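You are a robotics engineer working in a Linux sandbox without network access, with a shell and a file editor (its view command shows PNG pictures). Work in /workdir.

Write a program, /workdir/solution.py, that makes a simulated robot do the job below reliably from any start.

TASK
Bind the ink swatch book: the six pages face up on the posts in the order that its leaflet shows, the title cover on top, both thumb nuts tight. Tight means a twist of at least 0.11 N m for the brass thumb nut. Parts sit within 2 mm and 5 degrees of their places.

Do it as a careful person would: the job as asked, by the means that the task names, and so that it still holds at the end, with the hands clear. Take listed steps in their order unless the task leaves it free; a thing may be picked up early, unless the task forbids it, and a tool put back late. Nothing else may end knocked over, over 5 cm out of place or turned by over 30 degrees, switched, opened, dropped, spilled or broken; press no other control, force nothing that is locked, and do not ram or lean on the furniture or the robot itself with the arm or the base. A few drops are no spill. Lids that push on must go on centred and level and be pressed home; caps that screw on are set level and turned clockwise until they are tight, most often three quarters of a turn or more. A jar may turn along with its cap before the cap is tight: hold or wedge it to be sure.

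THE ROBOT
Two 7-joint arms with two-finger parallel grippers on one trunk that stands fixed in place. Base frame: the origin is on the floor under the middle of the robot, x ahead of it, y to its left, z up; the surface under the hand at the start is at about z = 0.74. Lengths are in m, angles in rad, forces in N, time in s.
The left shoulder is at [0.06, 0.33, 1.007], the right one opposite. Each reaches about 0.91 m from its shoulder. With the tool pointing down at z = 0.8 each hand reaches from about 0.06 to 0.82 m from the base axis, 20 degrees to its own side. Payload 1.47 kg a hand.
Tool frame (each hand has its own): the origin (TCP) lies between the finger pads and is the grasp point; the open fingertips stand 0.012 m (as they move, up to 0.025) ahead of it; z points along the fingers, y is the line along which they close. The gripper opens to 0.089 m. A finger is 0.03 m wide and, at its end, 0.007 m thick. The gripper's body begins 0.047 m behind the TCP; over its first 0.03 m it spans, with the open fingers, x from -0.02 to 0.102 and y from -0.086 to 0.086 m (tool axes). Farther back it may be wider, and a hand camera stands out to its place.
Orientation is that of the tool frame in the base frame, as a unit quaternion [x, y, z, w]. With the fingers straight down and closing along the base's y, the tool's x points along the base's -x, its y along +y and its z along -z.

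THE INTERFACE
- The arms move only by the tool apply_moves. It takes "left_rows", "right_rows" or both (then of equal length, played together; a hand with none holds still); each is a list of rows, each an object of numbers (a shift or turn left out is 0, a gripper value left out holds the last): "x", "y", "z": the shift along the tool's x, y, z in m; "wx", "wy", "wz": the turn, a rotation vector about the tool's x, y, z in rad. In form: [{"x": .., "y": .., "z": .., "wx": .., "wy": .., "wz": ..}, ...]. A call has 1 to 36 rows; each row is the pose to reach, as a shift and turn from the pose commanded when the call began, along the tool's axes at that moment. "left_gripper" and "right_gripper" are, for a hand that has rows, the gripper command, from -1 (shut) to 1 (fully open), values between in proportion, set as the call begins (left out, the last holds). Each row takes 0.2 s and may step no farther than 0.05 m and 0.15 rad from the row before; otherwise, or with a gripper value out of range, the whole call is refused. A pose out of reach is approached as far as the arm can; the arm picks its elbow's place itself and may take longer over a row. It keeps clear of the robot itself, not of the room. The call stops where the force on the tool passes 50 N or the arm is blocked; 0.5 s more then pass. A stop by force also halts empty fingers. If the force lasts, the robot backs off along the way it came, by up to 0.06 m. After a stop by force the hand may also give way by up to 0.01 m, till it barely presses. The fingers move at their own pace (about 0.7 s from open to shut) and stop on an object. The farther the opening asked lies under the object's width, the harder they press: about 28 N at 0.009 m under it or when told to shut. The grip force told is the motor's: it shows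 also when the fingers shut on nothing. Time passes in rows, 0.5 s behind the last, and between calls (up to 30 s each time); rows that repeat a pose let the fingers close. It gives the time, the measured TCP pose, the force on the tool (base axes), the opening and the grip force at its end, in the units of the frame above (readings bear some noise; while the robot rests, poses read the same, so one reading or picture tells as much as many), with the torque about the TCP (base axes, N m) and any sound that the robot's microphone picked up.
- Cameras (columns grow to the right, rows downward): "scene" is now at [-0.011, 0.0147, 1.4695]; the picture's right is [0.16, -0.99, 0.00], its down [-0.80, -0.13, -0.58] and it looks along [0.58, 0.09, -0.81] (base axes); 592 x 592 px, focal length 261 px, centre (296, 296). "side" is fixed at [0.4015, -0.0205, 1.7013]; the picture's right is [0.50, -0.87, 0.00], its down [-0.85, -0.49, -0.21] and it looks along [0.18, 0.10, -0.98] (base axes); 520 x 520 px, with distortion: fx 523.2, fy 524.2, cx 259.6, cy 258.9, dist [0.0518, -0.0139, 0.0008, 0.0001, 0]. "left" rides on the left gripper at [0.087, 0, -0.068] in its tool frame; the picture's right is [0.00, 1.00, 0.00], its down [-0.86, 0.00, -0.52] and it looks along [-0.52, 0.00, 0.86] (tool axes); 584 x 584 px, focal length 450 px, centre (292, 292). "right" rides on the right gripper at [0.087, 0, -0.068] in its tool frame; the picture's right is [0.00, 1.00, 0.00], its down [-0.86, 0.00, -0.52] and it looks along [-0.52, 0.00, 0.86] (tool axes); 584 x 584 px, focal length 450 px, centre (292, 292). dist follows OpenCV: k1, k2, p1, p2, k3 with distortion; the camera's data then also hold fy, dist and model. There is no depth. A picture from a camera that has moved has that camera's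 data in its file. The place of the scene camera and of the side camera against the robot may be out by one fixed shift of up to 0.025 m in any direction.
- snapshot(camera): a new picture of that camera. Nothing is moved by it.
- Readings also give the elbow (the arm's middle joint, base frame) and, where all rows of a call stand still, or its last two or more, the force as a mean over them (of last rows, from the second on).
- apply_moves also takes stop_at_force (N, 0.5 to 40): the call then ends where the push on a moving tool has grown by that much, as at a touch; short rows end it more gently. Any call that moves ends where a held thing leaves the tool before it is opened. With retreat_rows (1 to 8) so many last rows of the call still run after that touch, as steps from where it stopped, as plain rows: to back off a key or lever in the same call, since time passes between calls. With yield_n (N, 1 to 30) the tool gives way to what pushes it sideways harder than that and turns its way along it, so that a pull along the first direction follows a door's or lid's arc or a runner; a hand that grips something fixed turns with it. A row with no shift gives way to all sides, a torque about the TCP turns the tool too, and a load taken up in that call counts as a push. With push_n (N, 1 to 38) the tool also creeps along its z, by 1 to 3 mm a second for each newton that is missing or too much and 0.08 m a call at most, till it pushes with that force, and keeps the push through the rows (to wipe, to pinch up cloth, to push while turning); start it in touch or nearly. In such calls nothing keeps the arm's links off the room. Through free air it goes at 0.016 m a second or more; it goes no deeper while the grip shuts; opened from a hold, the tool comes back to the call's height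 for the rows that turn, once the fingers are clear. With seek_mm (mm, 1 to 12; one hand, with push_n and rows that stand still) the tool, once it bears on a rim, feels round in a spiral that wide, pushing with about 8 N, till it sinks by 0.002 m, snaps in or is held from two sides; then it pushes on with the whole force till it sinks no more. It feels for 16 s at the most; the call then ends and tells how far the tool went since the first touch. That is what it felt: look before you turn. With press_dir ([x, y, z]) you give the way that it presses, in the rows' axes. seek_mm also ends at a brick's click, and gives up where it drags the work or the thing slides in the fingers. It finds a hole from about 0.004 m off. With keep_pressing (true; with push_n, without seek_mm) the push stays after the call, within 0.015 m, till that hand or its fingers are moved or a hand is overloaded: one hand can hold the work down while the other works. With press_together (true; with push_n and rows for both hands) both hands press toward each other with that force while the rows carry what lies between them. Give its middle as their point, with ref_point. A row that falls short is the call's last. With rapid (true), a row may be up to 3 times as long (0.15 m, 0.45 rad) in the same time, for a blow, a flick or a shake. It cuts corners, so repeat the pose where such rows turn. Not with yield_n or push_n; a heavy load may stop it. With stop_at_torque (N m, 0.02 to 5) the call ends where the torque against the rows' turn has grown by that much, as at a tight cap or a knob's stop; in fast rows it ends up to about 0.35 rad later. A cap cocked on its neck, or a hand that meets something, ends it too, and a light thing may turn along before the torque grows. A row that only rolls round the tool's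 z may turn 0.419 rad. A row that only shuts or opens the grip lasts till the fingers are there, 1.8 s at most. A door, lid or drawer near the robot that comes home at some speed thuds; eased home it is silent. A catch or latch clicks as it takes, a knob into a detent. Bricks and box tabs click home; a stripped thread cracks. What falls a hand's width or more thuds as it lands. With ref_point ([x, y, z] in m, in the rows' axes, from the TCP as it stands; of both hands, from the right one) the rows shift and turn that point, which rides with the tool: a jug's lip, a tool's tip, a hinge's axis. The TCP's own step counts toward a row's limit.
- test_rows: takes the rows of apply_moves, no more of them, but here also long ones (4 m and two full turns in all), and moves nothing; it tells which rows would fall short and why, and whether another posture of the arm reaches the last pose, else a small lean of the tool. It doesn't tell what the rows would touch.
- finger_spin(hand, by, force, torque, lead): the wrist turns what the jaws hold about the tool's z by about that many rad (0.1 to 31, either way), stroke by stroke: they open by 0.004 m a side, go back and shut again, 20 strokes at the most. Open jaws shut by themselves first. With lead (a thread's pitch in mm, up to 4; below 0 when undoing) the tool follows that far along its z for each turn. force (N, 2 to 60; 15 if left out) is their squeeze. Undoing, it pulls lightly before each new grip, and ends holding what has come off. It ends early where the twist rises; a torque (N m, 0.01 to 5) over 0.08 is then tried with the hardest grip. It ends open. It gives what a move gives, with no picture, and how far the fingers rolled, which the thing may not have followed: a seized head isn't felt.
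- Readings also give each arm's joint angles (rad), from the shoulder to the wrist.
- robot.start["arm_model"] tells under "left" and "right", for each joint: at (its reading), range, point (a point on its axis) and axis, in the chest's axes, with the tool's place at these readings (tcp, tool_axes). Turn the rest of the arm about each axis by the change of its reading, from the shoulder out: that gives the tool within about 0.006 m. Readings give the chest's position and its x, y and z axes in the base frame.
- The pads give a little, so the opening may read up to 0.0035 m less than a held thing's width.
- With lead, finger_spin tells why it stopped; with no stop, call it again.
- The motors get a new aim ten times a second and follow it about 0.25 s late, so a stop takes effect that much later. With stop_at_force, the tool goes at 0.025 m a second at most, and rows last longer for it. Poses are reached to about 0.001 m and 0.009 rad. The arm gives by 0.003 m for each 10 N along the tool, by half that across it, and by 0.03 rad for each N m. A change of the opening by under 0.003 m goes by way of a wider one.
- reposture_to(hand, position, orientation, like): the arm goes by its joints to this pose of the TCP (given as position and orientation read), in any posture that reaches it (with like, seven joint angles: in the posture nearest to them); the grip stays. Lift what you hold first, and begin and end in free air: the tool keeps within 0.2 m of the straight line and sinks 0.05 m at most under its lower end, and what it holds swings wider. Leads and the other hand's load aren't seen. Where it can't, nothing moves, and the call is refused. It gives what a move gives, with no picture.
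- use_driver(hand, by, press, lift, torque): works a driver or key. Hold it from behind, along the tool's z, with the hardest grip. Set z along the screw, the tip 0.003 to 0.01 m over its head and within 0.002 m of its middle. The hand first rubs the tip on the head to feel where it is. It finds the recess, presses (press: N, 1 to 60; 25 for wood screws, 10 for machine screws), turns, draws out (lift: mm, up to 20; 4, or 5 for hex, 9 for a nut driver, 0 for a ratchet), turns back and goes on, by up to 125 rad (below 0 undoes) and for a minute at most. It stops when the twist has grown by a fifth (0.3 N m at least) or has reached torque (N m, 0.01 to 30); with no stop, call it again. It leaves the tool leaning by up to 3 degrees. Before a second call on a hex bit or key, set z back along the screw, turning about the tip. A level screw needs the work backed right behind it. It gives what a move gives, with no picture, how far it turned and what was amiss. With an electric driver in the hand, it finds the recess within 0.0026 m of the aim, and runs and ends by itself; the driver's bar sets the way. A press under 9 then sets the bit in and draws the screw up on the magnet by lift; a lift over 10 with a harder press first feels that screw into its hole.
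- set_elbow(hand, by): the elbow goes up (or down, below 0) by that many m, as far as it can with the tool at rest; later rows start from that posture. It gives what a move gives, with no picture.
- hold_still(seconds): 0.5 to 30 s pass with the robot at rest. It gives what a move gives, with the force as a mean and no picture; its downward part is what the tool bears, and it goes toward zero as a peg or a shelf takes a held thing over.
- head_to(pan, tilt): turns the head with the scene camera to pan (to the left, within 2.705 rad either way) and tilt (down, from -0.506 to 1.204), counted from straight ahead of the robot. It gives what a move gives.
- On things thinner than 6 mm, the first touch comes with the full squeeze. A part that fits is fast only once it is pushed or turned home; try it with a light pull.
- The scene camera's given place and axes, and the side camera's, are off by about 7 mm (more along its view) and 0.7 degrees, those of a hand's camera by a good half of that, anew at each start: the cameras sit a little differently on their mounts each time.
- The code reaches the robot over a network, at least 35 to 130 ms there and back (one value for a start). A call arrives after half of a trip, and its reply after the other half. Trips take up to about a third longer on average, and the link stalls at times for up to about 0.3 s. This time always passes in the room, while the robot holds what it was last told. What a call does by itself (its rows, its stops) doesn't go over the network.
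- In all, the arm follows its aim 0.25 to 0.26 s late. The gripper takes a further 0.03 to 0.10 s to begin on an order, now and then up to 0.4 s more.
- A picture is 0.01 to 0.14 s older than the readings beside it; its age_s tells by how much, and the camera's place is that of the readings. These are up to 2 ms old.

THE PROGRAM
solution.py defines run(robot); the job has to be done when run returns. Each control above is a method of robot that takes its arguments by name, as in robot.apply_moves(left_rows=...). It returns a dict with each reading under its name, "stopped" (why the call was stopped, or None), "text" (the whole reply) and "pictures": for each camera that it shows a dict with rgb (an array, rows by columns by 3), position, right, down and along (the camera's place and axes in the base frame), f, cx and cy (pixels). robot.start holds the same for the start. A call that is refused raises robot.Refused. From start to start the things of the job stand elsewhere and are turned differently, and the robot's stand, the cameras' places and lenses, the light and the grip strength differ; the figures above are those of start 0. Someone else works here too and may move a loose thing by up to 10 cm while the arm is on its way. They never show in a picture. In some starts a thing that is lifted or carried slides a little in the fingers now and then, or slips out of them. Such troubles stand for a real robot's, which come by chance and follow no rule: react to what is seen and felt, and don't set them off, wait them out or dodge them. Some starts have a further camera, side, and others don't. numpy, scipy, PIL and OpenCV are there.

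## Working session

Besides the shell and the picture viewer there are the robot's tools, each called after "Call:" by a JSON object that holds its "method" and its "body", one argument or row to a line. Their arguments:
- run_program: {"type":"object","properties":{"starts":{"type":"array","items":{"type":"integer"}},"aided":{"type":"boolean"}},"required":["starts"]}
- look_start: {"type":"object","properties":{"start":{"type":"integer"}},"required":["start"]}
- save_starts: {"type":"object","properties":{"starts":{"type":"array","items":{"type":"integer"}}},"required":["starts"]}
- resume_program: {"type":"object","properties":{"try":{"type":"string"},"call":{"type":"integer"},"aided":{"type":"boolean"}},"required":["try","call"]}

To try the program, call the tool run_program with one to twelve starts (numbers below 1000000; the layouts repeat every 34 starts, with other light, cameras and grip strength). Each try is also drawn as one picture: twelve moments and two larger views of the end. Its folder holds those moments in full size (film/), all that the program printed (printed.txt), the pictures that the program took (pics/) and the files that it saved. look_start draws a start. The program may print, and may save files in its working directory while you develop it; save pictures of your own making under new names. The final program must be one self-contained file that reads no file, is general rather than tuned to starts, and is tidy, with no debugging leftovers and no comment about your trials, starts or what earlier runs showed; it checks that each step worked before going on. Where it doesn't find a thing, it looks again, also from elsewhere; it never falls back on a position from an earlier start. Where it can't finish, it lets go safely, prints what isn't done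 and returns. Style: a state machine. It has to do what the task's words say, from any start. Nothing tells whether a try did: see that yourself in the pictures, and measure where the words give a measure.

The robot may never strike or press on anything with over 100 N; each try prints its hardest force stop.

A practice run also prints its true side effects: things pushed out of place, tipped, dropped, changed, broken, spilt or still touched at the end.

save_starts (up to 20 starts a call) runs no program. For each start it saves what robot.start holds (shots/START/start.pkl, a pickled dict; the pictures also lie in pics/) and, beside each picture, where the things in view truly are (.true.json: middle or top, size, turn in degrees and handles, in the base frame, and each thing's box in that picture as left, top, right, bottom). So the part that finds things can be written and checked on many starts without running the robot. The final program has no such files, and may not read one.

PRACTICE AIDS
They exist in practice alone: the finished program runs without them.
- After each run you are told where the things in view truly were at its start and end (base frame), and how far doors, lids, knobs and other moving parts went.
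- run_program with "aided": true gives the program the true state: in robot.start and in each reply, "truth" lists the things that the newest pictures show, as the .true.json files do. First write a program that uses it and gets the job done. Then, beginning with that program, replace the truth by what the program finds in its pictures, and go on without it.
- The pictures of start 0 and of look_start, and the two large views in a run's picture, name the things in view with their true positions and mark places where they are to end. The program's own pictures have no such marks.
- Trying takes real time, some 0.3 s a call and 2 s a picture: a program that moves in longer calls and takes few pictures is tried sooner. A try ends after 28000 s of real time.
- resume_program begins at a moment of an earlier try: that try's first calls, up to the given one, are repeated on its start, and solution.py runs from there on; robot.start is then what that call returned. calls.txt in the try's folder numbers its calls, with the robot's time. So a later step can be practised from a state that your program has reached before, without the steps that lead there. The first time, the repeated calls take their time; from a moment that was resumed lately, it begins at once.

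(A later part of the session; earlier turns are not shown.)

Call:
{"method": "run_program", "body": {
  "starts": [0,1],
  "aided": true
}}

```text
start 0: the program ran to its end; ended at 765 s after 307 calls; force stops 0; side effects: none; picture: runs/011_start0/film.png
truly, at the start (base frame, m): black swatch page middle [0.59, -0.13, 0.761], turned 3.0 degrees; purple swatch page middle [0.59, 0.185, 0.761], turned -2.0 degrees; blue swatch page middle [0.59, -0.215, 0.761], turned 178.0 degrees; teal swatch page middle [0.59, 0.355, 0.761], turned 1.0 degrees; green swatch page middle [0.59, 0.27, 0.761], turned -178.0 degrees; red swatch page middle [0.59, -0.045, 0.761], turned -3.0 degrees; title cover middle [0.71, 0.15, 0.761], turned -93.0 degrees; brass thumb nut middle [0.515, 0.103, 0.757], turned 52.0 degrees; brass thumb nut middle [0.716, -0.152, 0.757], turned 66.0 degrees; post cover middle [0.6, 0.07, 0.767], turned -90.0 degrees; grey project board middle [0.635, 0.07, 0.75], turned -90.0 degrees
truly, at the end (base frame, m): black swatch page middle [0.6, 0.07, 0.756], turned -90.0 degrees; purple swatch page middle [0.6, 0.071, 0.759], turned -90.0 degrees; blue swatch page middle [0.6, 0.07, 0.761], turned -90.0 degrees; teal swatch page middle [0.6, 0.071, 0.764], turned -91.0 degrees; green swatch page middle [0.6, 0.071, 0.766], turned -91.0 degrees; red swatch page middle [0.6, 0.071, 0.768], turned -90.0 degrees; title cover middle [0.6, 0.071, 0.771], turned -90.0 degrees; brass thumb nut middle [0.616, 0.102, 0.778], turned 25.0 degrees; brass thumb nut middle [0.617, 0.038, 0.778], turned 42.0 degrees

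start 1: the program ran to its end; ended at 541 s after 283 calls; force stops 0; side effects: none; picture: runs/011_start1/film.png
truly, at the start (base frame, m): black swatch page middle [0.59, -0.18, 0.761], turned 3.0 degrees; purple swatch page middle [0.59, 0.135, 0.761], turned -2.0 degrees; blue swatch page middle [0.59, -0.265, 0.761], turned 178.0 degrees; teal swatch page middle [0.59, 0.305, 0.761], turned 1.0 degrees; green swatch page middle [0.59, 0.22, 0.761], turned -178.0 degrees; red swatch page middle [0.59, -0.095, 0.761], turned -3.0 degrees; title cover middle [0.71, 0.1, 0.761], turned -93.0 degrees; brass thumb nut middle [0.729, 0.254, 0.757], turned -156.0 degrees; brass thumb nut middle [0.668, -0.267, 0.757], turned 31.0 degrees; post cover middle [0.6, 0.02, 0.767], turned -90.0 degrees; grey project board middle [0.635, 0.02, 0.75], turned -90.0 degrees
truly, at the end (base frame, m): black swatch page middle [0.59, -0.18, 0.761], turned 3.0 degrees; purple swatch page middle [0.59, 0.135, 0.761], turned -2.0 degrees; blue swatch page middle [0.59, -0.265, 0.761], turned 178.0 degrees; teal swatch page middle [0.59, 0.305, 0.761], turned 1.0 degrees; green swatch page middle [0.59, 0.22, 0.761], turned -178.0 degrees; red swatch page middle [0.59, -0.095, 0.761], turned -3.0 degrees; title cover middle [0.71, 0.1, 0.761], turned -93.0 degrees; brass thumb nut middle [0.729, 0.254, 0.757], turned -156.0 degrees; brass thumb nut middle [0.668, -0.267, 0.757], turned 31.0 degrees; post cover middle [0.6, 0.02, 0.767], turned -90.0 degrees; grey project board middle [0.635, 0.02, 0.75], turned -90.0 degrees
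Not done: CHOOSE was tried too often (last: the camera can't be calibrated)
```

```bash
cd /workdir; head -120 runs/011_start0/log.txt | cut -c1-330
```

```text
STAND_BY None t0 c0 real0
    c1 t4 repost l n0 [ 299.8  329.4 1019.9] y180 p-0 r0 o88.7 g0 F[-0.8 -0.4 -0.2] el[-12.8  32.8 124.1]  
    c2 t5 repost r n0 [ 423.  -185.4 1063.8] y-18 p-1 r2 o88.8 g0 F[ 0.1 -0.4 -0.2] el[  7.3 -43.1 128.6]  STOP stopped (right hand): the arm was blocked; the commanded pose is now the measured one
SURVEY None t5 c2 real5
    c3 t8 apply_ l n9 [ 561.   219.6 1106.8] y-180 p-31 r0 o88.7 g0 F[ 0.4 -0.8 -0.5] el[  2.9  31.5 130.1] gripper=1.0 
    c4 LOOK v1 l [ 560.6  219.1 1106.8] y-180 p-31 r0
      find_sheets 1.2s: purple [593.2 186.7 762.5] yaw-1.7 tilt2.6 s1.00; teal [592.5 356.6 763. ] yaw1.1 tilt0.7 s1.00; red [594.2 -43.4 761.5] yaw-2.7 tilt1.9 s0.98; green [593.  271.5 762.1] yaw-177.6 tilt0.9 s1.00; title [714.1 151.9 760.7] yaw-92.9 tilt0.3 s1.00
      find_cover 0.2s: [603.7  71.7 754.2] yaw-89.6 tilt0.0 s1.00
    c5 t12 apply_ l n9 [ 299.6  330.9 1020.4] y180 p-0 r-0 o88.7 g0 F[ 0.9 -0.4  0.3] el[-12.4  33.  123.5]  
    c6 t16 apply_ r n21 [ 554.2 -219.  1104.1] y-174 p-29 r4 o88.8 g0 F[ 0.2 -0.5  0.4] el[  4.4 -37.1 129.7] gripper=1.0 
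    c7 t17 apply_ r n2 [ 560.6 -219.6 1107.6] y180 p-31 r-0 o88.8 g0 F[-0.5 -0.3 -0.5] el[  4.2 -36.8 130.2]  
    c8 LOOK v2 r [ 559.3 -219.2 1106.5] y180 p-31 r0
      find_sheets 0.9s: blue [ 586.9 -211.9  767.1] yaw178.2 tilt1.8 s1.00; black [ 586.5 -126.6  766.2] yaw3.0 tilt2.3 s1.00; red [586.4 -41.9 766.4] yaw-2.9 tilt1.5 s1.00
      find_cover 0.2s: None
      leaflet_foot 0.0s: 0.189
      brass_spots 0.0s: [array([517.5, 102.7])]
      brass_spots 0.0s: [array([ 714.6, -147.5]), array([885.6, -33.5]), array([ 885.6, -119.5]), array([886.6,  51.5])]
CHOOSE None t17 c8 real21
READ_LEAFLET None t17 c8 real21
    c9 t24 apply_ r n22 [ 581.7   39.  1232. ] y-21 p15 r29 o88.8 g0 F[-0.6 -0.7 -0.2] el[ 14.2 -25.6 128.4] gripper=1.0 
    c10 LOOK v3 r [ 582.    39.4 1232.1] y-21 p15 r29
      read_leaflet 0.1s: ['black', 'purple', 'blue', 'teal', 'green', 'red']
CHOOSE None t24 c10 real27
CALIBRATE_HAND None t24 c10 real27
    c11 t28 apply_ r n20 [ 584.5 -134.1 1016.5] y-178 p-10 r-7 o88.8 g0 F[-0.3  0.2  0.2] el[ 13.4 -27.5 129. ] gripper=1.0 
    c12 t32 apply_ r n13 [ 587.1 -238.2  888.1] y90 p-0 r-0 o88.8 g0 F[-0.2  0.3 -0.6] el[ 18.1 -22.3 125.6]  
    c13 t33 set_el r n0 [ 587.2 -238.   887.7] y90 p-0 r-0 o88.8 g0 F[-0.2 -0.2 -0.6] el[ 18.7 -26.2 126.8] by=0.02 
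    c14 LOOK v4 r [ 586.8 -238.2  887.4] y90 p-0 r-0
    c15 t35 apply_ r n7 [585.8  -8.3 887.4] y90 p-28 r0 o88.8 g0 F[0.6 0.1 0. ] el[ 23.7 -13.2 114.1] gripper=1.0 
    c16 LOOK v5 r [585.6  -8.3 886.7] y90 p-28 r0
    c17 t38 apply_ r n14 [ 582.3 -127.9  888.9] y-180 p-15 r0 o88.8 g0 F[-0.8 -0.3  0.1] el[ 16.5 -26.9 128. ] gripper=1.0 
    c18 LOOK v6 r [ 581.6 -127.8  888.5] y-180 p-15 r0
    c19 t42 apply_ r n13 [587.4 -15.1 886.1] y-90 p-0 r-0 o88.8 g0 F[-1.2 -0.2 -0.2] el[ 23.7 -23.5 122.6] gripper=1.0 
    c20 LOOK v7 r [587.3 -15.6 886.5] y-90 p-0 r-0
    c21 t44 apply_ r n7 [ 586.3 -244.6  886.3] y-90 p-28 r0 o88.8 g0 F[0.  0.2 0.2] el[ 19.9 -34.  127.3] gripper=1.0 
    c22 LOOK v8 r [ 586.2 -244.4  886.5] y-90 p-28 r0
      find_sheets 0.6s: blue [ 585.5 -216.3  766.6] yaw178.1 tilt0.2 s1.00; black [ 585.2 -131.   766.2] yaw3.0 tilt1.4 s1.00
      find_sheets 0.9s: black [ 585.8 -130.   767.2] yaw3.0 tilt2.1 s0.86; red [585.5 -44.6 767. ] yaw-2.8 tilt1.3 s0.88; blue [ 586.  -215.7  767.4] yaw178.0 tilt1.6 s0.87
      find_sheets 0.7s: blue [ 588.5 -211.7  766.2] yaw177.9 tilt0.7 s1.00; red [588.2 -40.9 765.9] yaw-2.8 tilt1.0 s1.00; black [ 588.2 -126.2  765.6] yaw3.2 tilt0.6 s0.97
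      find_sheets 0.7s: black [ 592.8 -127.9  766.5] yaw3.1 tilt0.7 s0.96; red [592.6 -43.2 766.6] yaw-2.9 tilt0.4 s1.00
      find_sheets 0.6s: black [ 592.4 -129.4  766.3] yaw2.8 tilt2.2 s0.90; red [592.4 -43.8 766.2] yaw-3.0 tilt2.3 s0.93; blue [ 592.7 -215.1  766.5] yaw178.1 tilt1.4 s0.90
      calibrate: mount [ 3.4 -1.5  3.8] [0.1 0.  0.1] blue [ 589.1 -214.8  762.8] yaw178.0 tilt0.9 s0.90; black [ 589.  -129.6  762.5] yaw3.0 tilt1.1 s0.96; red [589.1 -44.7 762.4] yaw-3.0 tilt1.3 s0.91
    c23 t52 apply_ r n21 [601.8  22.3 852.9] y112 p3 r-1 o88.8 g0 F[ 0.9  0.2 -1.1] el[ 23.4 -17.8 119.5] gripper=1.0 
    c24 t54 apply_ r n4 [603.9  61.5 849.2] y90 p-0 r-0 o88.8 g0 F[-0.5 -0.1  0.8] el[ 24.2 -15.2 116. ]  
    c25 LOOK v9 r [604.   62.1 849.4] y90 p-0 r-0
    c26 t57 apply_ r n13 [607.3  71.3 849.3] y-180 p-5 r-0 o88.8 g0 F[-0.9 -0.4 -0.3] el[ 24.7 -17.2 117.7] gripper=1.0 
    c27 LOOK v10 r [606.9  71.  848.9] y-180 p-5 r-0
      find_cover 0.0s: [599.1  70.6 754.3] yaw-90.0 tilt0.0 s0.93
      measure_cover: [599.1  70.4 754.5] yaw-90.0 tilt0.1 s0.95 T[600.  70. 767.] yaw-90.0 tilt0
CHOOSE None t57 c27 real65
CALIBRATE_HAND None t57 c27 real65
    c28 t61 apply_ r n15 [ 339.5 -276.9  994.4] y-180 p-1 r-0 o88.8 g0 F[ 0.1 -0.1  0.3] el[ -7.1 -40.7 126.4]  STOP stopped in row 14 (right hand): the arm was blocked; the commanded pose is now the measured one
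RECOVER None t61 c28 real68 !! stopped in row 14 (right hand): the arm was blocked; the commanded pose is now the measured one
    c29 t62 apply_ r n2 [ 339.4 -276.2 1035. ] y-180 p-1 r-0 o88.8 g0 F[-0.1  0.   0.2] el[ -7.  -40.8 126.5]  
CHOOSE None t62 c29 real70
CALIBRATE_HAND None t62 c29 real70
    c30 t63 apply_ r n3 [ 302.2 -327.3 1021.3] y-180 p-0 r-0 o88.8 g0 F[0.7 0.3 0.4] el[-11.3 -41.5 123.4]  STOP stopped in row 3 (right hand): the arm was blocked; the commanded pose is now the measured one
RECOVER None t63 c30 real71 !! stopped in row 3 (right hand): the arm was blocked; the commanded pose is now the measured one
CHOOSE None t63 c30 real71
CALIBRATE_HAND None t63 c30 real71
    c31 t66 apply_ l n13 [593.4 160.2 881.6] y90 p-0 r0 o88.7 g0 F[-0.1 -0.7  0.2] el[ 21.2  28.7 125.8] gripper=1.0 
    c32 LOOK v11 l [593.9 160.4 882.4] y90 p-0 r0
    c33 t69 apply_ l n7 [593.1 390.  883.3] y90 p-28 r-0 o88.7 g0 F[-0.1  0.3  0. ] el[ 21.7  38.1 125.4] gripper=1.0 
    c34 LOOK v12 l [592.9 389.7 882.9] y90 p-28 r-0
    c35 t72 apply_ l n14 [587.1 270.7 884.4] y-180 p-15 r-0 o88.7 g0 F[-0.1  0.1 -0.6] el[ 15.6  31.2 129.1] gripper=1.0 
    c36 LOOK v13 l [586.6 270.4 884.4] y-180 p-15 r-0
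    c37 t75 apply_ l n13 [592.2 384.6 883.3] y-90 p-0 r0 o88.7 g0 F[-0.6 -0.8  0.1] el[ 20.   31.6 126.9] gripper=1.0 
    c38 LOOK v14 l [592.1 383.8 883.3] y-90 p-0 r0
    c39 t78 apply_ l n7 [593.5 153.3 881.1] y-90 p-28 r-0 o88.7 g0 F[-1.1 -1.1  0. ] el[ 22.1  20.4 122.4] gripper=1.0 
    c40 LOOK v15 l [593.4 153.1 881. ] y-90 p-28 r-0
      find_sheets 1.2s: green [588.1 271.9 762.1] yaw-177.7 tilt0.6 s1.00; purple [588.3 186.8 761.8] yaw-1.8 tilt0.5 s1.00
      find_sheets 0.7s: green [588.4 269.9 760.2] yaw-178.2 tilt2.5 s0.92; teal [588.3 355.9 760.7] yaw1.1 tilt0.8 s0.97
      find_sheets 1.0s: green [591.4 270.7 761.3] yaw-177.8 tilt0.6 s1.00; teal [591.2 356.2 761.2] yaw1.2 tilt0.4 s1.00; purple [591.5 185.2 760.1] yaw-2.0 tilt1.0 s1.00
      find_sheets 1.0s: teal [590.7 352.1 761.6] yaw1.2 tilt0.4 s1.00; green [591.  266.8 762.1] yaw-177.9 tilt0.6 s1.00
      find_sheets 0.9s: teal [590.9 355.6 759.3] yaw1.0 tilt1.4 s0.85; purple [591.  183.8 760.6] yaw-2.0 tilt2.0 s0.95; green [590.9 269.2 760.1] yaw-177.9 tilt2.7 s0.86
      calibrate: mount [-0.   1.2 -2. ] [-0.3  0.3  0.1] green [589.5 269.4 763.6] yaw-177.9 tilt0.1 s0.93; purple [589.7 184.4 763.9] yaw-1.9 tilt0.3 s0.92; teal [589.4 354.6 763.8] yaw1.1 tilt0.2 s0.93
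    c41 t84 apply_ l n5 [600.5  82.2 849.6] y-90 p-0 r0 o88.7 g0 F[ 0.6  0.3 -0.5] el[ 22.8  23.2 123.1] gripper=1.0 
    c42 LOOK v16 l [600.7  81.8 849.8] y-90 p-0 r0
    c43 t87 apply_ l n13 [600.9  70.6 849.4] y180 p-5 r-0 o88.7 g0 F[ 0.1  0.7 -0.2] el[ 23.   25.3 123.7] gripper=1.0 
    c44 LOOK v17 l [600.6  71.1 849.4] y180 p-5 r0
      find_cover 0.1s: [599.9  69.1 755.7] yaw-90.0 tilt0.1 s0.91
      measure_cover: [599.8  69.6 756.2] yaw-89.9 tilt0.1 s0.95 T[600.  70. 767.] yaw-90.0 tilt0
CHOOSE None t87 c44 real102
PICK_SHEET black t87 c44 real102
      plan_sheet_grasp 0.0s: right [ 589.  -129.6  776.4] y-177 p-0 r0 open64 touchFalse then [599.1  70.4 778.5] y90 p0 r0
    c45 t90 apply_ l n12 [ 300.1  329.3 1019.2] y-180 p-0 r-0 o88.7 g0 F[0.  0.1 0.6] el[-12.2  36.8 123.8]  
    c46 t94 apply_ r n13 [ 589.5 -130.2  811.6] y-177 p-0 r-0 o64.0 g0 F[ 0.2 -0.2 -0.4] el[ 22.7 -24.2 123.8] gripper=0.44 
    c47 LOOK v18 r [ 589.1 -129.9  811.8] y-177 p-0 r0
      refit_sheet 0.0s: black [ 588.9 -129.4  762.3] yaw3.1 tilt0.2 s0.92/1.00 T[ 590. -130.  761.] yaw3.0 tilt0
      plan_sheet_grasp 0.0s: right [ 588.9 -129.4  776.2] y-177 p-0 r0 open64 touchFalse then [599.1  70.4 778.5] y90 p0 r0
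    c48 t95 apply_ r n2 [ 589.5 -129.3  793.5] y-177 p-0 r-0 o64.0 g0 F[-0.7  0.7 -0.9] el[ 23.4 -23.5 122.8]  
    c49 t97 apply_ r n10 [ 588.2 -129.7  776.1] y-177 p0 r-0 o64.0 g0 F[ 0.   1.1 -0.4] el[ 23.9 -23.1 122.4] t_force=4 
    c50 t98 apply_ r n1 [ 588.3 -129.7  776.2] y-177 p0 r-0 o51.7 g28 F[ 0.3 -0.1 -0.3] el[ 23.9 -23.1 122.4] gripper=-0.1 
    c51 t99 apply_ r n2 [ 588.  -130.2  805.9] y-177 p-0 r0 o51.7 g28 F[-0.3 -0.7 -0.3] el[ 22.8 -23.6 123.6]  
    c52 LOOK v19 r [ 587.9 -130.3  805.8] y-177 p0 r0
      refit_sheet 0.0s: black [ 589.  -130.1  792.1] yaw3.1 tilt0.9 s0.93/0.81 T[ 590. -131.  791.] yaw3.0 tilt1
      see_held_sheet: grip [ 1.1 -0.2 13.7]
THREAD_SHEET black t99 c52 real116
    c53 t103 apply_ r n16 [598.6  71.7 810.1] y90 p-0 r-1 o51.7 g28 F[ 0.   0.1 -0.3] el[ 23.8 -13.7 114.8]  
    c54 LOOK v20 r [599.2  72.2 809.7] y90 p-0 r-1
      refit_sheet 0.0s: black [599.5  71.1 795.9] yaw-89.8 tilt0.4 s0.93/0.81 T[600.  71. 795.] yaw-90.0 tilt0
      see_held_sheet: grip [ 1.  -0.2 13.7]
    c55 t104 apply_ r n2 [597.8  71.4 800.3] y90 p0 r-1 o51.7 g28 F[0.3 0.6 0.2] el[ 23.7 -13.5 114.5]  
    c56 LOOK v21 r [598.6  71.7 800.3] y90 p0 r-1
      refit_sheet 0.0s: black [599.   70.7 786.6] yaw-90.3 tilt0.2 s0.93/0.81 T[599.  70. 786.] yaw-90.0 tilt0
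      see_held_sheet: grip [ 1.1 -0.2 13.7]
    c57 t109 apply_ r n19 [598.6  70.7 778.7] y90 p0 r-1 o51.7 g28 F[-0.2  1.4  0.8] el[ 24.  -13.3 113.9] t_force=3.5 
    c58 t110 apply_ r n1 [598.6  71.  779.1] y90 p0 r-1 o63.7 g0 F[ 0.4 -0.4  0.5] el[ 24.5 -13.2 113.8] gripper=0.44 
    c59 t111 apply_ r n2 [599.6  71.  814.4] y90 p0 r-1 o63.7 g0 F[-0.6 -0.8  0.6] el[ 23.7 -13.9 115. ]  
CHECK_SHEET black t111 c59 real131
    c60 LOOK v22 r [599.3  71.  814.3] y90 p0 r-1
      refit_sheet 0.0s: black [599.3  70.  757.1] yaw-89.6 tilt0.5 s0.92/1.00 T[600.  70. 756.] yaw-90.0 tilt0
CHOOSE black t111 c60 real132
PICK_SHEET purple t111 c60 real132
      plan_sheet_grasp 0.0s: left [588.9 185.2 776.2] y178 p-0 r0 open64 touchFalse then [599.1  70.4 780.9] y90 p0 r0
    c61 t114 apply_ r n15 [ 384.4 -213.8  956.1] y155 p-0 r-0 o63.7 g0 F[ 0.9  0.2 -0.5] el[  1.8 -40.9 128.9]  STOP stopped in row 12 (right hand): the arm was blocked (forearm on something outside); the commanded pose is now the measured one
RECOVER purple t114 c61 real135 !! stopped in row 12 (right hand): the arm was blocked (forearm on something outside); the commanded pose is now the measured one
    c62 t116 apply_ r n3 [ 383.9 -213.6  995.5] y155 p-0 r-0 o63.7 g0 F[ 0.5 -0.9 -0.5] el[  0.6 -41.7 128.6]  
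FIND_SHEET purple t116 c62 real137
    c63 t119 apply_ r n12 [569.1 178.7 932.9] y-160 p-25 r-0 o88.9 g0 F[-0.1 -0.2 -0.6] el[ 18.5 -15.4 120.8] gripper=1.0 
```

View /workdir/runs/011_start0/film.png

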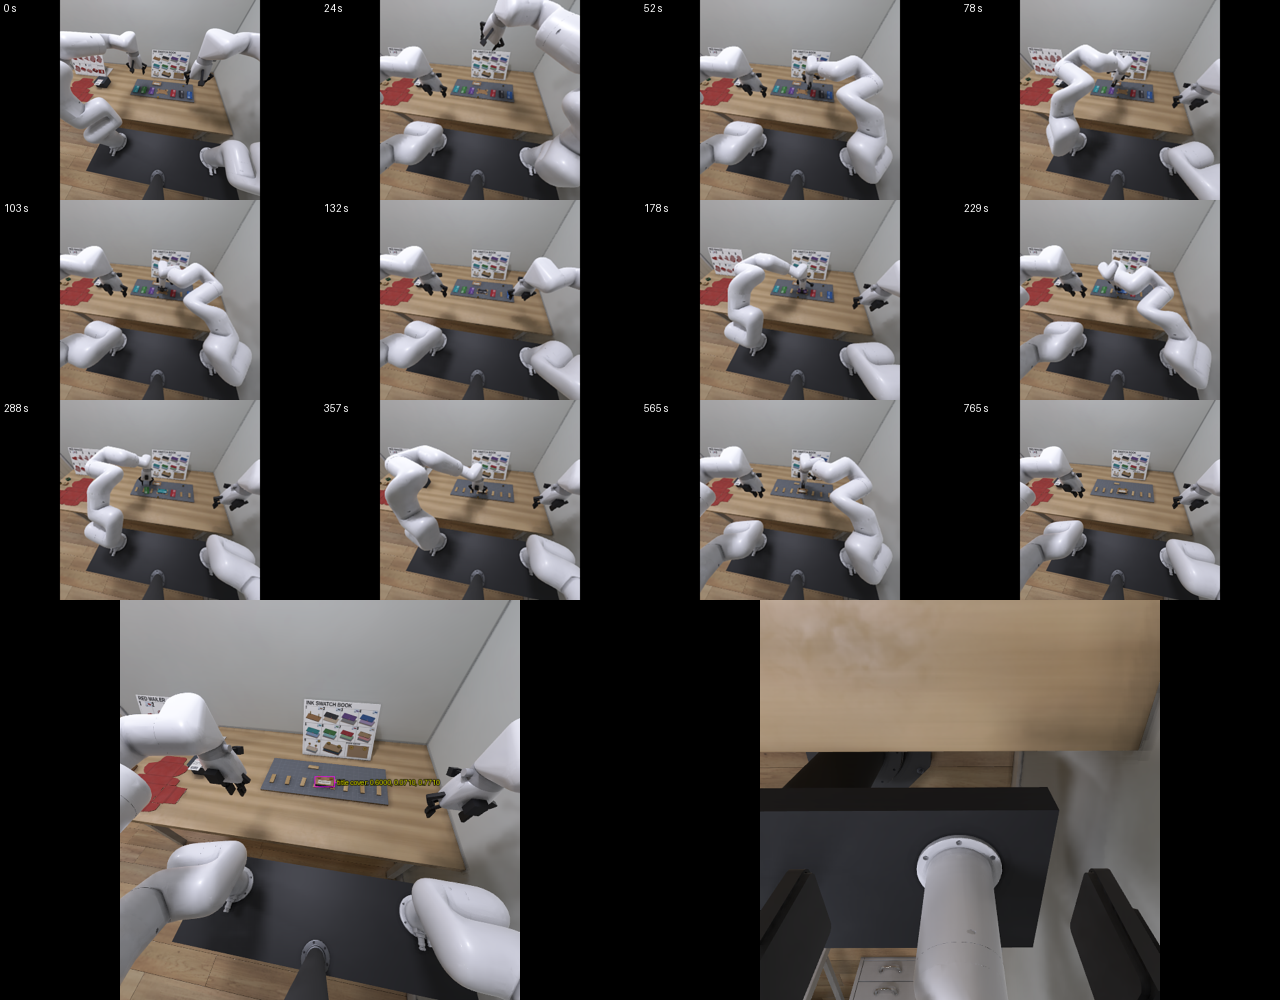

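```bash
cd /workdir; grep -n "STOP\|^[A-Z]" runs/011_start0/log.txt | cut -c1-260 | sed -n '20,200p' | grep -v "^[0-9]*:CHOOSE\|RECOVER"; echo; sed -n '/^FIND_NUT 0/,/^FIND_NUT 1/p' runs/011_start0/log.txt | cut -c1-420
```

```text
98:THREAD_SHEET black t99 c52 real116
110:CHECK_SHEET black t111 c59 real131
114:PICK_SHEET purple t111 c60 real132
116:    c61 t114 apply_ r n15 [ 384.4 -213.8  956.1] y155 p-0 r-0 o63.7 g0 F[ 0.9  0.2 -0.5] el[  1.8 -40.9 128.9]  STOP stopped in row 12 (right hand): the arm was blocked (forearm on something outside); the commanded pose is now the measured one
119:FIND_SHEET purple t116 c62 real137
123:PICK_SHEET purple t119 c64 real142
125:    c65 t124 apply_ r n16 [ 379.5 -174.9  991.1] y-173 p-8 r-2 o88.9 g0 F[ 0.  -0.3  0.9] el[ -0.4 -41.5 128.8]  STOP stopped in row 12 (right hand): the arm was blocked (forearm on something outside); the commanded pose is now the measured one
128:FIND_SHEET purple t124 c66 real147
132:PICK_SHEET purple t128 c68 real152
134:    c69 t132 apply_ r n16 [ 367.9 -197.1  994.1] y-175 p-7 r-2 o88.9 g0 F[0.2 0.  0.7] el[ -2.8 -41.3 127.9]  STOP stopped in row 13 (right hand): the arm was blocked (forearm on something outside); the commanded pose is now the measured one
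137:FIND_SHEET purple t134 c70 real158
141:PICK_SHEET purple t137 c72 real163
143:    c73 t141 apply_ r n16 [ 353.8 -230.4  999.2] y-176 p-5 r-2 o88.9 g0 F[-0.6 -0.2 -0.3] el[ -5.4 -42.3 126.7]  STOP stopped in row 14 (right hand): the arm was blocked; the commanded pose is now the measured one
146:FIND_SHEET purple t142 c74 real168
150:PICK_SHEET purple t145 c76 real173
152:    c77 t150 apply_ r n16 [ 347.4 -238.9 1000.3] y-176 p-5 r-2 o88.9 g0 F[-1.1 -0.5  0.7] el[ -6.2 -41.1 126.3]  STOP stopped in row 14 (right hand): the arm was blocked; the commanded pose is now the measured one
155:FIND_SHEET purple t152 c78 real178
159:PICK_SHEET purple t155 c80 real183
174:THREAD_SHEET purple t169 c89 real200
186:CHECK_SHEET purple t180 c96 real213
190:PICK_SHEET blue t180 c97 real214
204:THREAD_SHEET blue t192 c105 real227
216:CHECK_SHEET blue t203 c112 real243
219:PRESS_SHEET blue t203 c113 real244
223:CHECK_SHEET blue t211 c116 real254
228:PICK_SHEET teal t214 c118 real257
230:    c119 t217 apply_ r n15 [ 370.2 -233.9  974.9] y164 p-2 r2 o88.8 g0 F[-0.9 -0.5  0.5] el[ -1.1 -41.2 128.4]  STOP stopped in row 13 (right hand): the arm was blocked (forearm on something outside); the commanded pose is now the measured one
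233:FIND_SHEET teal t218 c120 real262
234:    c121 t220 apply_ r n4 [ 361.1 -245.1 1014.3] y167 p-1 r2 o88.8 g0 F[ 0.6 -0.7  0.1] el[ -2.9 -41.1 127.6]  STOP stopped in row 2 (right hand): the arm was blocked; the commanded pose is now the measured one
237:FIND_SHEET teal t221 c122 real264
256:PICK_SHEET teal t248 c135 real298
269:THREAD_SHEET teal t257 c142 real309
282:CHECK_SHEET teal t269 c150 real326
286:PICK_SHEET green t269 c151 real328
299:THREAD_SHEET green t278 c158 real338
300:    c159 t280 apply_ l n15 [590.  223.9 816.9] y-159 p-0 r0 o39.4 g0 F[-0.2 -0.7  0.8] el[ 22.4  29.2 125.3]  STOP stopped in row 5 (left hand): the held thing left the tool; the commanded pose is now the measured one
303:FIND_SHEET green t281 c160 real341
307:PICK_SHEET green t283 c162 real345
320:THREAD_SHEET green t294 c169 real359
332:CHECK_SHEET green t304 c176 real375
336:PICK_SHEET red t304 c177 real376
349:THREAD_SHEET red t314 c184 real387
365:CHECK_SHEET red t324 c193 real403
369:PICK_SHEET title t324 c194 real404
383:THREAD_SHEET title t336 c202 real419
399:CHECK_SHEET title t346 c211 real435
403:FIND_NUT 0 t346 c212 real436
418:PICK_NUT 0 t361 c219 real454
434:SET_NUT 0 t378 c230 real477
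451:    c239 t386 apply_ l n10 [616.5 100.1 804.4] y-75 p-3 r1 o20.0 g28 F[-0.2  0.6 -0.7] el[ 25.   22.4 120.8] t_force=3 STOP stopped in row 10 (left hand): the force on the tool changed by as much as was asked; the commanded pose now lies on the row's line,
457:TIGHTEN 0 t388 c242 real501
466:TIGHTEN 0 t464 c247 real682
471:    c251 t536 finger l n0 [615.9 102.9 801.1] y54 p0 r-1 o30.4 g0 F[ 0.  -0.3  0. ] el[ 28.1  30.4 120.7] by=31.0 force=15 torque=0.16 lead=0.8 STOP the twist at the wrist rose to the torque asked for
475:FIND_NUT 1 t537 c252 real853
492:PICK_NUT 1 t556 c261 real877
509:SET_NUT 1 t579 c273 real908
522:    c280 t586 apply_ r n10 [616.2  38.  804.2] y-60 p1 r1 o19.6 g28 F[0.8 0.4 1.1] el[ 29.2 -21.8 115.3] t_force=3 STOP stopped in row 10 (right hand): the force on the tool changed by as much as was asked; the commanded pose now lies on the row's line, as
528:TIGHTEN 1 t588 c283 real930
537:TIGHTEN 1 t656 c288 real1049
547:TIGHTEN 1 t725 c294 real1159
553:    c299 t749 finger r n0 [615.   37.8 801. ] y-154 p-0 r-0 o30.9 g0 F[-0.1  0.6  0.1] el[ 28.2 -19.9 116. ] by=31.0 force=15 torque=0.16 lead=0.8 STOP the twist at the wrist rose to the torque asked for
557:INSPECT 1 t750 c300 real1203
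566:CLEAR 1 t761 c306 real1215
568:END t765 real1218

FIND_NUT 0 t346 c212 real436
    c213 t351 apply_ l n21 [537.5  94.1 828.4] y113 p0 r0 o88.6 g0 F[-0.3 -0.3 -0.3] el[ 21.4  28.3 125.7] gripper=1.0 
    c214 t353 apply_ l n8 [517.3 102.1 833.9] y60 p0 r-0 o88.6 g0 F[ 0.4  0.4 -0.1] el[ 19.8  29.9 126.7]  
    c215 LOOK v69 l [517.5 102.8 833.9] y60 p-0 r-0
      brass_spots 0.0s: [array([514.7, 106.2])]
    c216 t357 apply_ l n17 [517.9 102.4 832.3] y180 p0 r0 o88.6 g0 F[-0.4 -0.7 -1. ] el[ 18.8  27.5 126.7] gripper=1.0 
    c217 LOOK v70 l [517.6 102.7 832.4] y180 p0 r0
      brass_spots 0.0s: [array([510.5, 103.2])]
    c218 t361 apply_ l n17 [517.8 103.  832.3] y-60 p-0 r0 o88.6 g0 F[ 0.6 -0.2 -0.4] el[ 17.8  25.2 126.9] gripper=1.0 
    c219 LOOK v71 l [518.3 102.3 832.2] y-60 p-0 r0
      brass_spots 0.0s: [array([515.2, 100. ])]
      brass_spots 0.0s: [array([514.7, 106.2])]
      brass_spots 0.0s: [array([510.5, 103.2])]
      brass_spots 0.0s: [array([515.2, 100. ])]
      measure_nut 1.6s: [513.9 103.3 758.3] tilt2.8 az135 s0.88/1.00 T[515. 103. 757.] yaw52.0 tilt0 T[ 716. -152.  757.] yaw66.0 tilt0
PICK_NUT 0 t361 c219 real454
      plan_nut_grasp 1.2s: left [513.9 103.3 778.6] y-75 p-0 r0 open30 touchFalse then None
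    c220 t366 apply_ l n5 [598.6  82.7 867.4] y-90 p-0 r0 o88.6 g0 F[ 0.1 -0.2 -0.1] el[ 22.9  23.9 123.7] gripper=1.0 
    c221 LOOK v72 l [598.5  82.7 867.3] y-90 p-0 r-0
    c222 t369 apply_ l n13 [602.   69.9 867.4] y-180 p-5 r0 o88.6 g0 F[ 0.2  0.3 -0.1] el[ 23.1  26.1 124.3] gripper=1.0 
    c223 LOOK v73 l [601.5  70.2 867.3] y180 p-5 r0
      measure_cover: [599.4  70.1 754.5] yaw-89.9 tilt0.1 s0.95 T[600.  70. 767.] yaw-90.0 tilt0
    c224 t373 apply_ l n16 [514.4 103.4 813.8] y-75 p0 r0 o29.4 g0 F[-0.2 -1.  -0.1] el[ 18.6  25.7 126.7] gripper=-0.33 
    c225 LOOK v74 l [514.6 103.  813.9] y-75 p0 r0
      best_nut 0.0s: [514.1 103.4 758.3] tilt0.1 az-17 s0.85/1.00 T[515. 103. 757.] yaw52.0 tilt0 T[ 716. -152.  757.] yaw66.0 tilt0
    c226 t374 apply_ l n2 [513.8 103.1 795.6] y-75 p-0 r-0 o29.4 g0 F[-0.2  1.1 -0.7] el[ 19.3  24.9 126. ]  
    c227 t376 apply_ l n10 [513.6 103.1 778.7] y-75 p-0 r-0 o29.4 g0 F[-0.3  0.1  0.2] el[ 20.1  24.4 125.4] t_force=4 
    c228 t377 apply_ l n1 [514.9 103.1 778.6] y-75 p-0 r-0 o20.0 g28 F[ 0.3 -0.1  0.1] el[ 20.1  24.4 125.4] gripper=-0.82 
    c229 LOOK v75 l [514.7 102.9 778.5] y-75 p0 r-0
      best_nut 0.0s: [514.6 103.7 758.3] tilt0.4 az-59 s0.80/0.69 T[516. 103. 758.] yaw50.0 tilt1 T[ 716. -152.  757.] yaw66.0 tilt0
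    c230 t378 apply_ l n2 [513.3 103.7 809.2] y-75 p-0 r-0 o20.0 g28 F[ 0.3  0.6 -0.6] el[ 18.7  25.2 126.5]  
SET_NUT 0 t378 c230 real477
    c231 t380 apply_ l n6 [616.6 100.3 820.1] y-75 p0 r0 o20.0 g28 F[-0.6 -0.3 -0.3] el[ 24.8  23.8 122. ]  
    c232 LOOK v76 l [616.8 100.1 820.4] y-75 p0 r0
      best_nut 0.0s: [616.8 100.8 800.2] tilt1.0 az98 s0.82/0.69 T[618. 101. 799.] yaw50.0 tilt1 T[ 716. -152.  757.] yaw66.0 tilt0
      see_held_nut: grip [ 0.8  0.  20.1] axis [   1.2    0.6 -100. ]
    c233 t381 apply_ l n2 [616.6 102.1 811.7] y-75 p-1 r0 o20.0 g28 F[-0.7  0.6 -0.4] el[ 25.   23.2 121.8]  
    c234 LOOK v77 l [616.6 102.  812.1] y-75 p-1 r0
      best_nut 0.0s: [616.5 102.9 792. ] tilt2.1 az96 s0.90/0.69 T[618. 103. 791.] yaw50.0 tilt1 T[ 716. -152.  757.] yaw66.0 tilt0
      see_held_nut: grip [ 0.8  0.  20.1] axis [  4.5   1.1 -99.9]
    c235 t382 apply_ l n2 [617.1 100.6 811.8] y-75 p-3 r1 o20.0 g28 F[ 0.  -0.2  1.1] el[ 25.1  22.7 121. ]  
    c236 LOOK v78 l [617.  100.2 811.7] y-75 p-2 r1
      best_nut 0.0s: [616.8 101.8 791.7] tilt1.1 az72 s0.89/0.69 T[618. 102. 791.] yaw51.0 tilt3 T[ 716. -152.  757.] yaw66.0 tilt0
      see_held_nut: grip [ 0.7  0.  20. ] axis [  5.9   2.  -99.8]
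    c237 t383 apply_ l n2 [616.7 100.3 810.7] y-75 p-4 r1 o20.0 g28 F[-0.7  0.2 -0.9] el[ 24.8  22.6 120.8]  
    c238 LOOK v79 l [616.8 100.3 810.8] y-75 p-3 r1
      best_nut 0.0s: [616.6 102.2 790.8] tilt0.5 az84 s0.87/0.68 T[618. 102. 790.] yaw50.0 tilt4 T[ 716. -152.  757.] yaw66.0 tilt0
      see_held_nut: grip [ 0.7 -0.  20. ] axis [  6.8   2.3 -99.7]
    c239 t386 apply_ l n10 [616.5 100.1 804.4] y-75 p-3 r1 o20.0 g28 F[-0.2  0.6 -0.7] el[ 25.   22.4 120.8] t_force=3 STOP stopped in row 10 (left hand): the force on the tool changed by as much as was asked; the commanded pose now lies on the row's line, as far along as t
    c240 LOOK v80 l [616.6 100.2 804.1] y-75 p-3 r1
      best_nut 0.0s: [616.5 102.3 784.1] tilt1.4 az70 s0.80/0.67 T[617. 102. 783.] yaw50.0 tilt0 T[ 716. -152.  757.] yaw66.0 tilt0
      see_held_nut: grip [ 0.9  0.1 20.1] axis [  8.    3.2 -99.6]
    c241 t387 apply_ l n1 [616.5 100.  804.2] y-75 p-3 r1 o31.5 g0 F[-0.3  0.7  0. ] el[ 25.   22.4 120.8] gripper=-0.28 
    c242 t388 apply_ l n2 [616.8  99.3 840.1] y-75 p-3 r1 o32.0 g0 F[0.2 0.5 0.1] el[ 24.2  22.9 122. ]  
TIGHTEN 0 t388 c242 real501
    c243 t392 apply_ l n19 [616.2 102.9 823.4] y158 p0 r-0 o30.3 g0 F[ 0.8  0.4 -0.4] el[ 26.3  27.5 121.5] gripper=-0.33 
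    c244 LOOK v81 l [615.8 103.6 823.2] y158 p0 r-0
      best_nut 0.1s: [616.4 102.2 783.9] tilt0.0 az122 s0.90/1.00 T[617. 102. 783.] yaw50.0 tilt0 T[ 716. -152.  757.] yaw66.0 tilt0
    c245 t395 apply_ l n9 [616.4 102.2 804.5] y158 p0 r-0 o30.3 g0 F[-0.1 -0.1 -0.7] el[ 27.   27.5 121. ] t_force=4 
    c246 t463 finger l n0 [614.8 102.7 802.8] y91 p0 r-0 o29.8 g0 F[0.  0.6 0.6] el[ 27.2  28.8 121.2] by=20.0 force=15 torque=0.16 lead=0.8 
      >> hardest press of base, trunk or arm so far: 37 N | stops so far: 10 | fingers rolled: 20.001 | strokes: 8 [0.02, -0.01, 0.01] {'stopped': None, 'the right forearm leant on something, up to 30 N': '', 'stops so far': 10, 'stopped (right hand)': 'the arm was blocked; the commanded pose is now the measured one', "left joints allow a turn about the tool's z of": [3.491, -3.491], 'the right forearm leant on somet
    c247 t464 apply_ l n2 [614.3 103.1 823.1] y91 p0 r-0 o29.8 g0 F[-0.6 -1.1  0.2] el[ 26.6  29.  121.6]  
CHOOSE 0 t464 c247 real682
TIGHTEN 0 t464 c247 real682
    c248 t466 apply_ l n11 [617.1 102.5 825.3] y158 p0 r0 o29.8 g0 F[ 0.   0.4 -0.2] el[ 25.7  26.8 122.1] gripper=-0.33 
    c249 LOOK v82 l [616.9 102.9 825.3] y158 p0 r0
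      best_nut 0.1s: [616.4 102.2 782.4] tilt0.1 az-42 s0.94/1.00 T[616. 102. 780.] yaw-15.0 tilt0 T[ 716. -152.  757.] yaw66.0 tilt0
    c250 t469 apply_ l n11 [616.2 101.5 802.5] y158 p-0 r-0 o29.8 g0 F[ 0.7 -0.1 -0.7] el[ 26.4  26.4 121.2] t_force=4 
    c251 t536 finger l n0 [615.9 102.9 801.1] y54 p0 r-1 o30.4 g0 F[ 0.  -0.3  0. ] el[ 28.1  30.4 120.7] by=31.0 force=15 torque=0.16 lead=0.8 STOP the twist at the wrist rose to the torque asked for
      >> hardest press of base, trunk or arm so far: 37 N | stops so far: 10 | fingers rolled: 18.117 | strokes: 8 | stopped: the twist at the wrist rose to the torque asked for [0.0, 0.0, -0.02] {'stopped': 'the twist at the wrist rose to the torque asked for', 'the right forearm leant on something, up to 30 N': '', 'stops so far': 10, 'stopped (right hand)': 'the arm was blocked; the commanded pose is now the measu
    c252 t537 apply_ l n2 [615.7 102.5 821.1] y54 p0 r-1 o30.4 g0 F[-0.2  0.4  0.4] el[ 27.5  30.6 121.5]  
CHOOSE 0 t537 c252 real853
FIND_NUT 1 t537 c252 real853
```

```bash
cd /workdir; grep -n "STOP\|calibrate:\|measure_cover\|find_cover" runs/011_start1/log.txt | cut -c1-330 | head -20; sed -n '/^CALIBRATE_HAND/,$p' runs/011_start1/log.txt | grep find_sheets | head -5 | cut -c1-300
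```

```text
8:      find_cover 0.2s: [598.1  20.4 762.7] yaw-89.8 tilt0.0 s0.99
13:      find_cover 0.2s: [596.   14.9 758.5] yaw-90.4 tilt0.0 s0.80
40:      calibrate: mount [-0.3 -3.4 -9.3] [ 0.2  0.3 -0.3] black [ 589.9 -180.5  762.8] yaw3.1 tilt1.1 s0.92; blue [ 590.  -265.9  762.7] yaw178.0 tilt0.4 s0.94; red [589.9 -95.5 762.9] yaw-2.9 tilt0.1 s0.91
46:      find_cover 0.0s: None
49:      find_cover 0.0s: None
53:      find_cover 0.0s: None
54:      measure_cover: None
74:      calibrate: mount [-0.7 -3.8 -9.4] [ 0.1  0.4 -0.3] blue [ 590.  -265.7  763.1] yaw178.0 tilt0.2 s0.92; black [ 590.  -180.4  763.1] yaw3.1 tilt0.5 s0.94; red [589.8 -95.5 763. ] yaw-2.9 tilt0.1 s0.91
80:      find_cover 0.0s: None
83:      find_cover 0.0s: None
87:      find_cover 0.0s: None
88:      measure_cover: None
108:      calibrate: mount [-0.4 -4.5 -9.4] [-0.1  0.3 -0.3] blue [ 589.9 -265.8  762.8] yaw178.0 tilt0.3 s0.93; black [ 589.9 -180.5  762.9] yaw3.0 tilt0.6 s0.94; red [589.9 -95.7 762.8] yaw-3.0 tilt0.7 s0.91
114:      find_cover 0.0s: None
117:      find_cover 0.0s: None
120:      find_cover 0.0s: None
121:      measure_cover: None
141:      calibrate: mount [-0.2 -3.8 -9. ] [ 0.1  0.2 -0.3] blue [ 590.  -265.8  762.4] yaw178.0 tilt0.5 s0.93; black [ 589.9 -180.6  762.5] yaw3.1 tilt0.4 s0.95; red [589.9 -95.5 762.5] yaw-2.9 tilt0.1 s0.94; title [ 700.8 -270.4  681.6] yaw178.7 tilt4.0 s0.66
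147:      find_cover 0.0s: None
150:      find_cover 0.0s: None
      find_sheets 0.6s: black [ 589.6 -185.2  753.7] yaw2.6 tilt1.5 s1.00; blue [ 589.2 -270.5  753.5] yaw177.7 tilt0.1 s1.00
      find_sheets 1.2s: red [ 589.  -104.6  757. ] yaw-3.2 tilt1.7 s0.87; black [ 587.5 -176.9  769.5] yaw-0.8 tilt6.4 s0.66
      find_sheets 0.7s: blue [ 584.6 -264.   758.2] yaw177.4 tilt3.6 s0.94; red [583.8 -94.1 754.4] yaw-3.2 tilt0.8 s1.00; black [ 583.2 -179.7  755.3] yaw3.0 tilt4.6 s0.87
      find_sheets 0.9s: red [590.7 -91.1 753.9] yaw-3.3 tilt0.2 s1.00; black [ 590.2 -175.8  754.2] yaw2.7 tilt0.2 s0.95
      find_sheets 0.7s: blue [ 590.8 -256.9  756.9] yaw177.6 tilt1.7 s0.87; black [ 591.6 -176.5  757.6] yaw3.5 tilt6.1 s0.75
```

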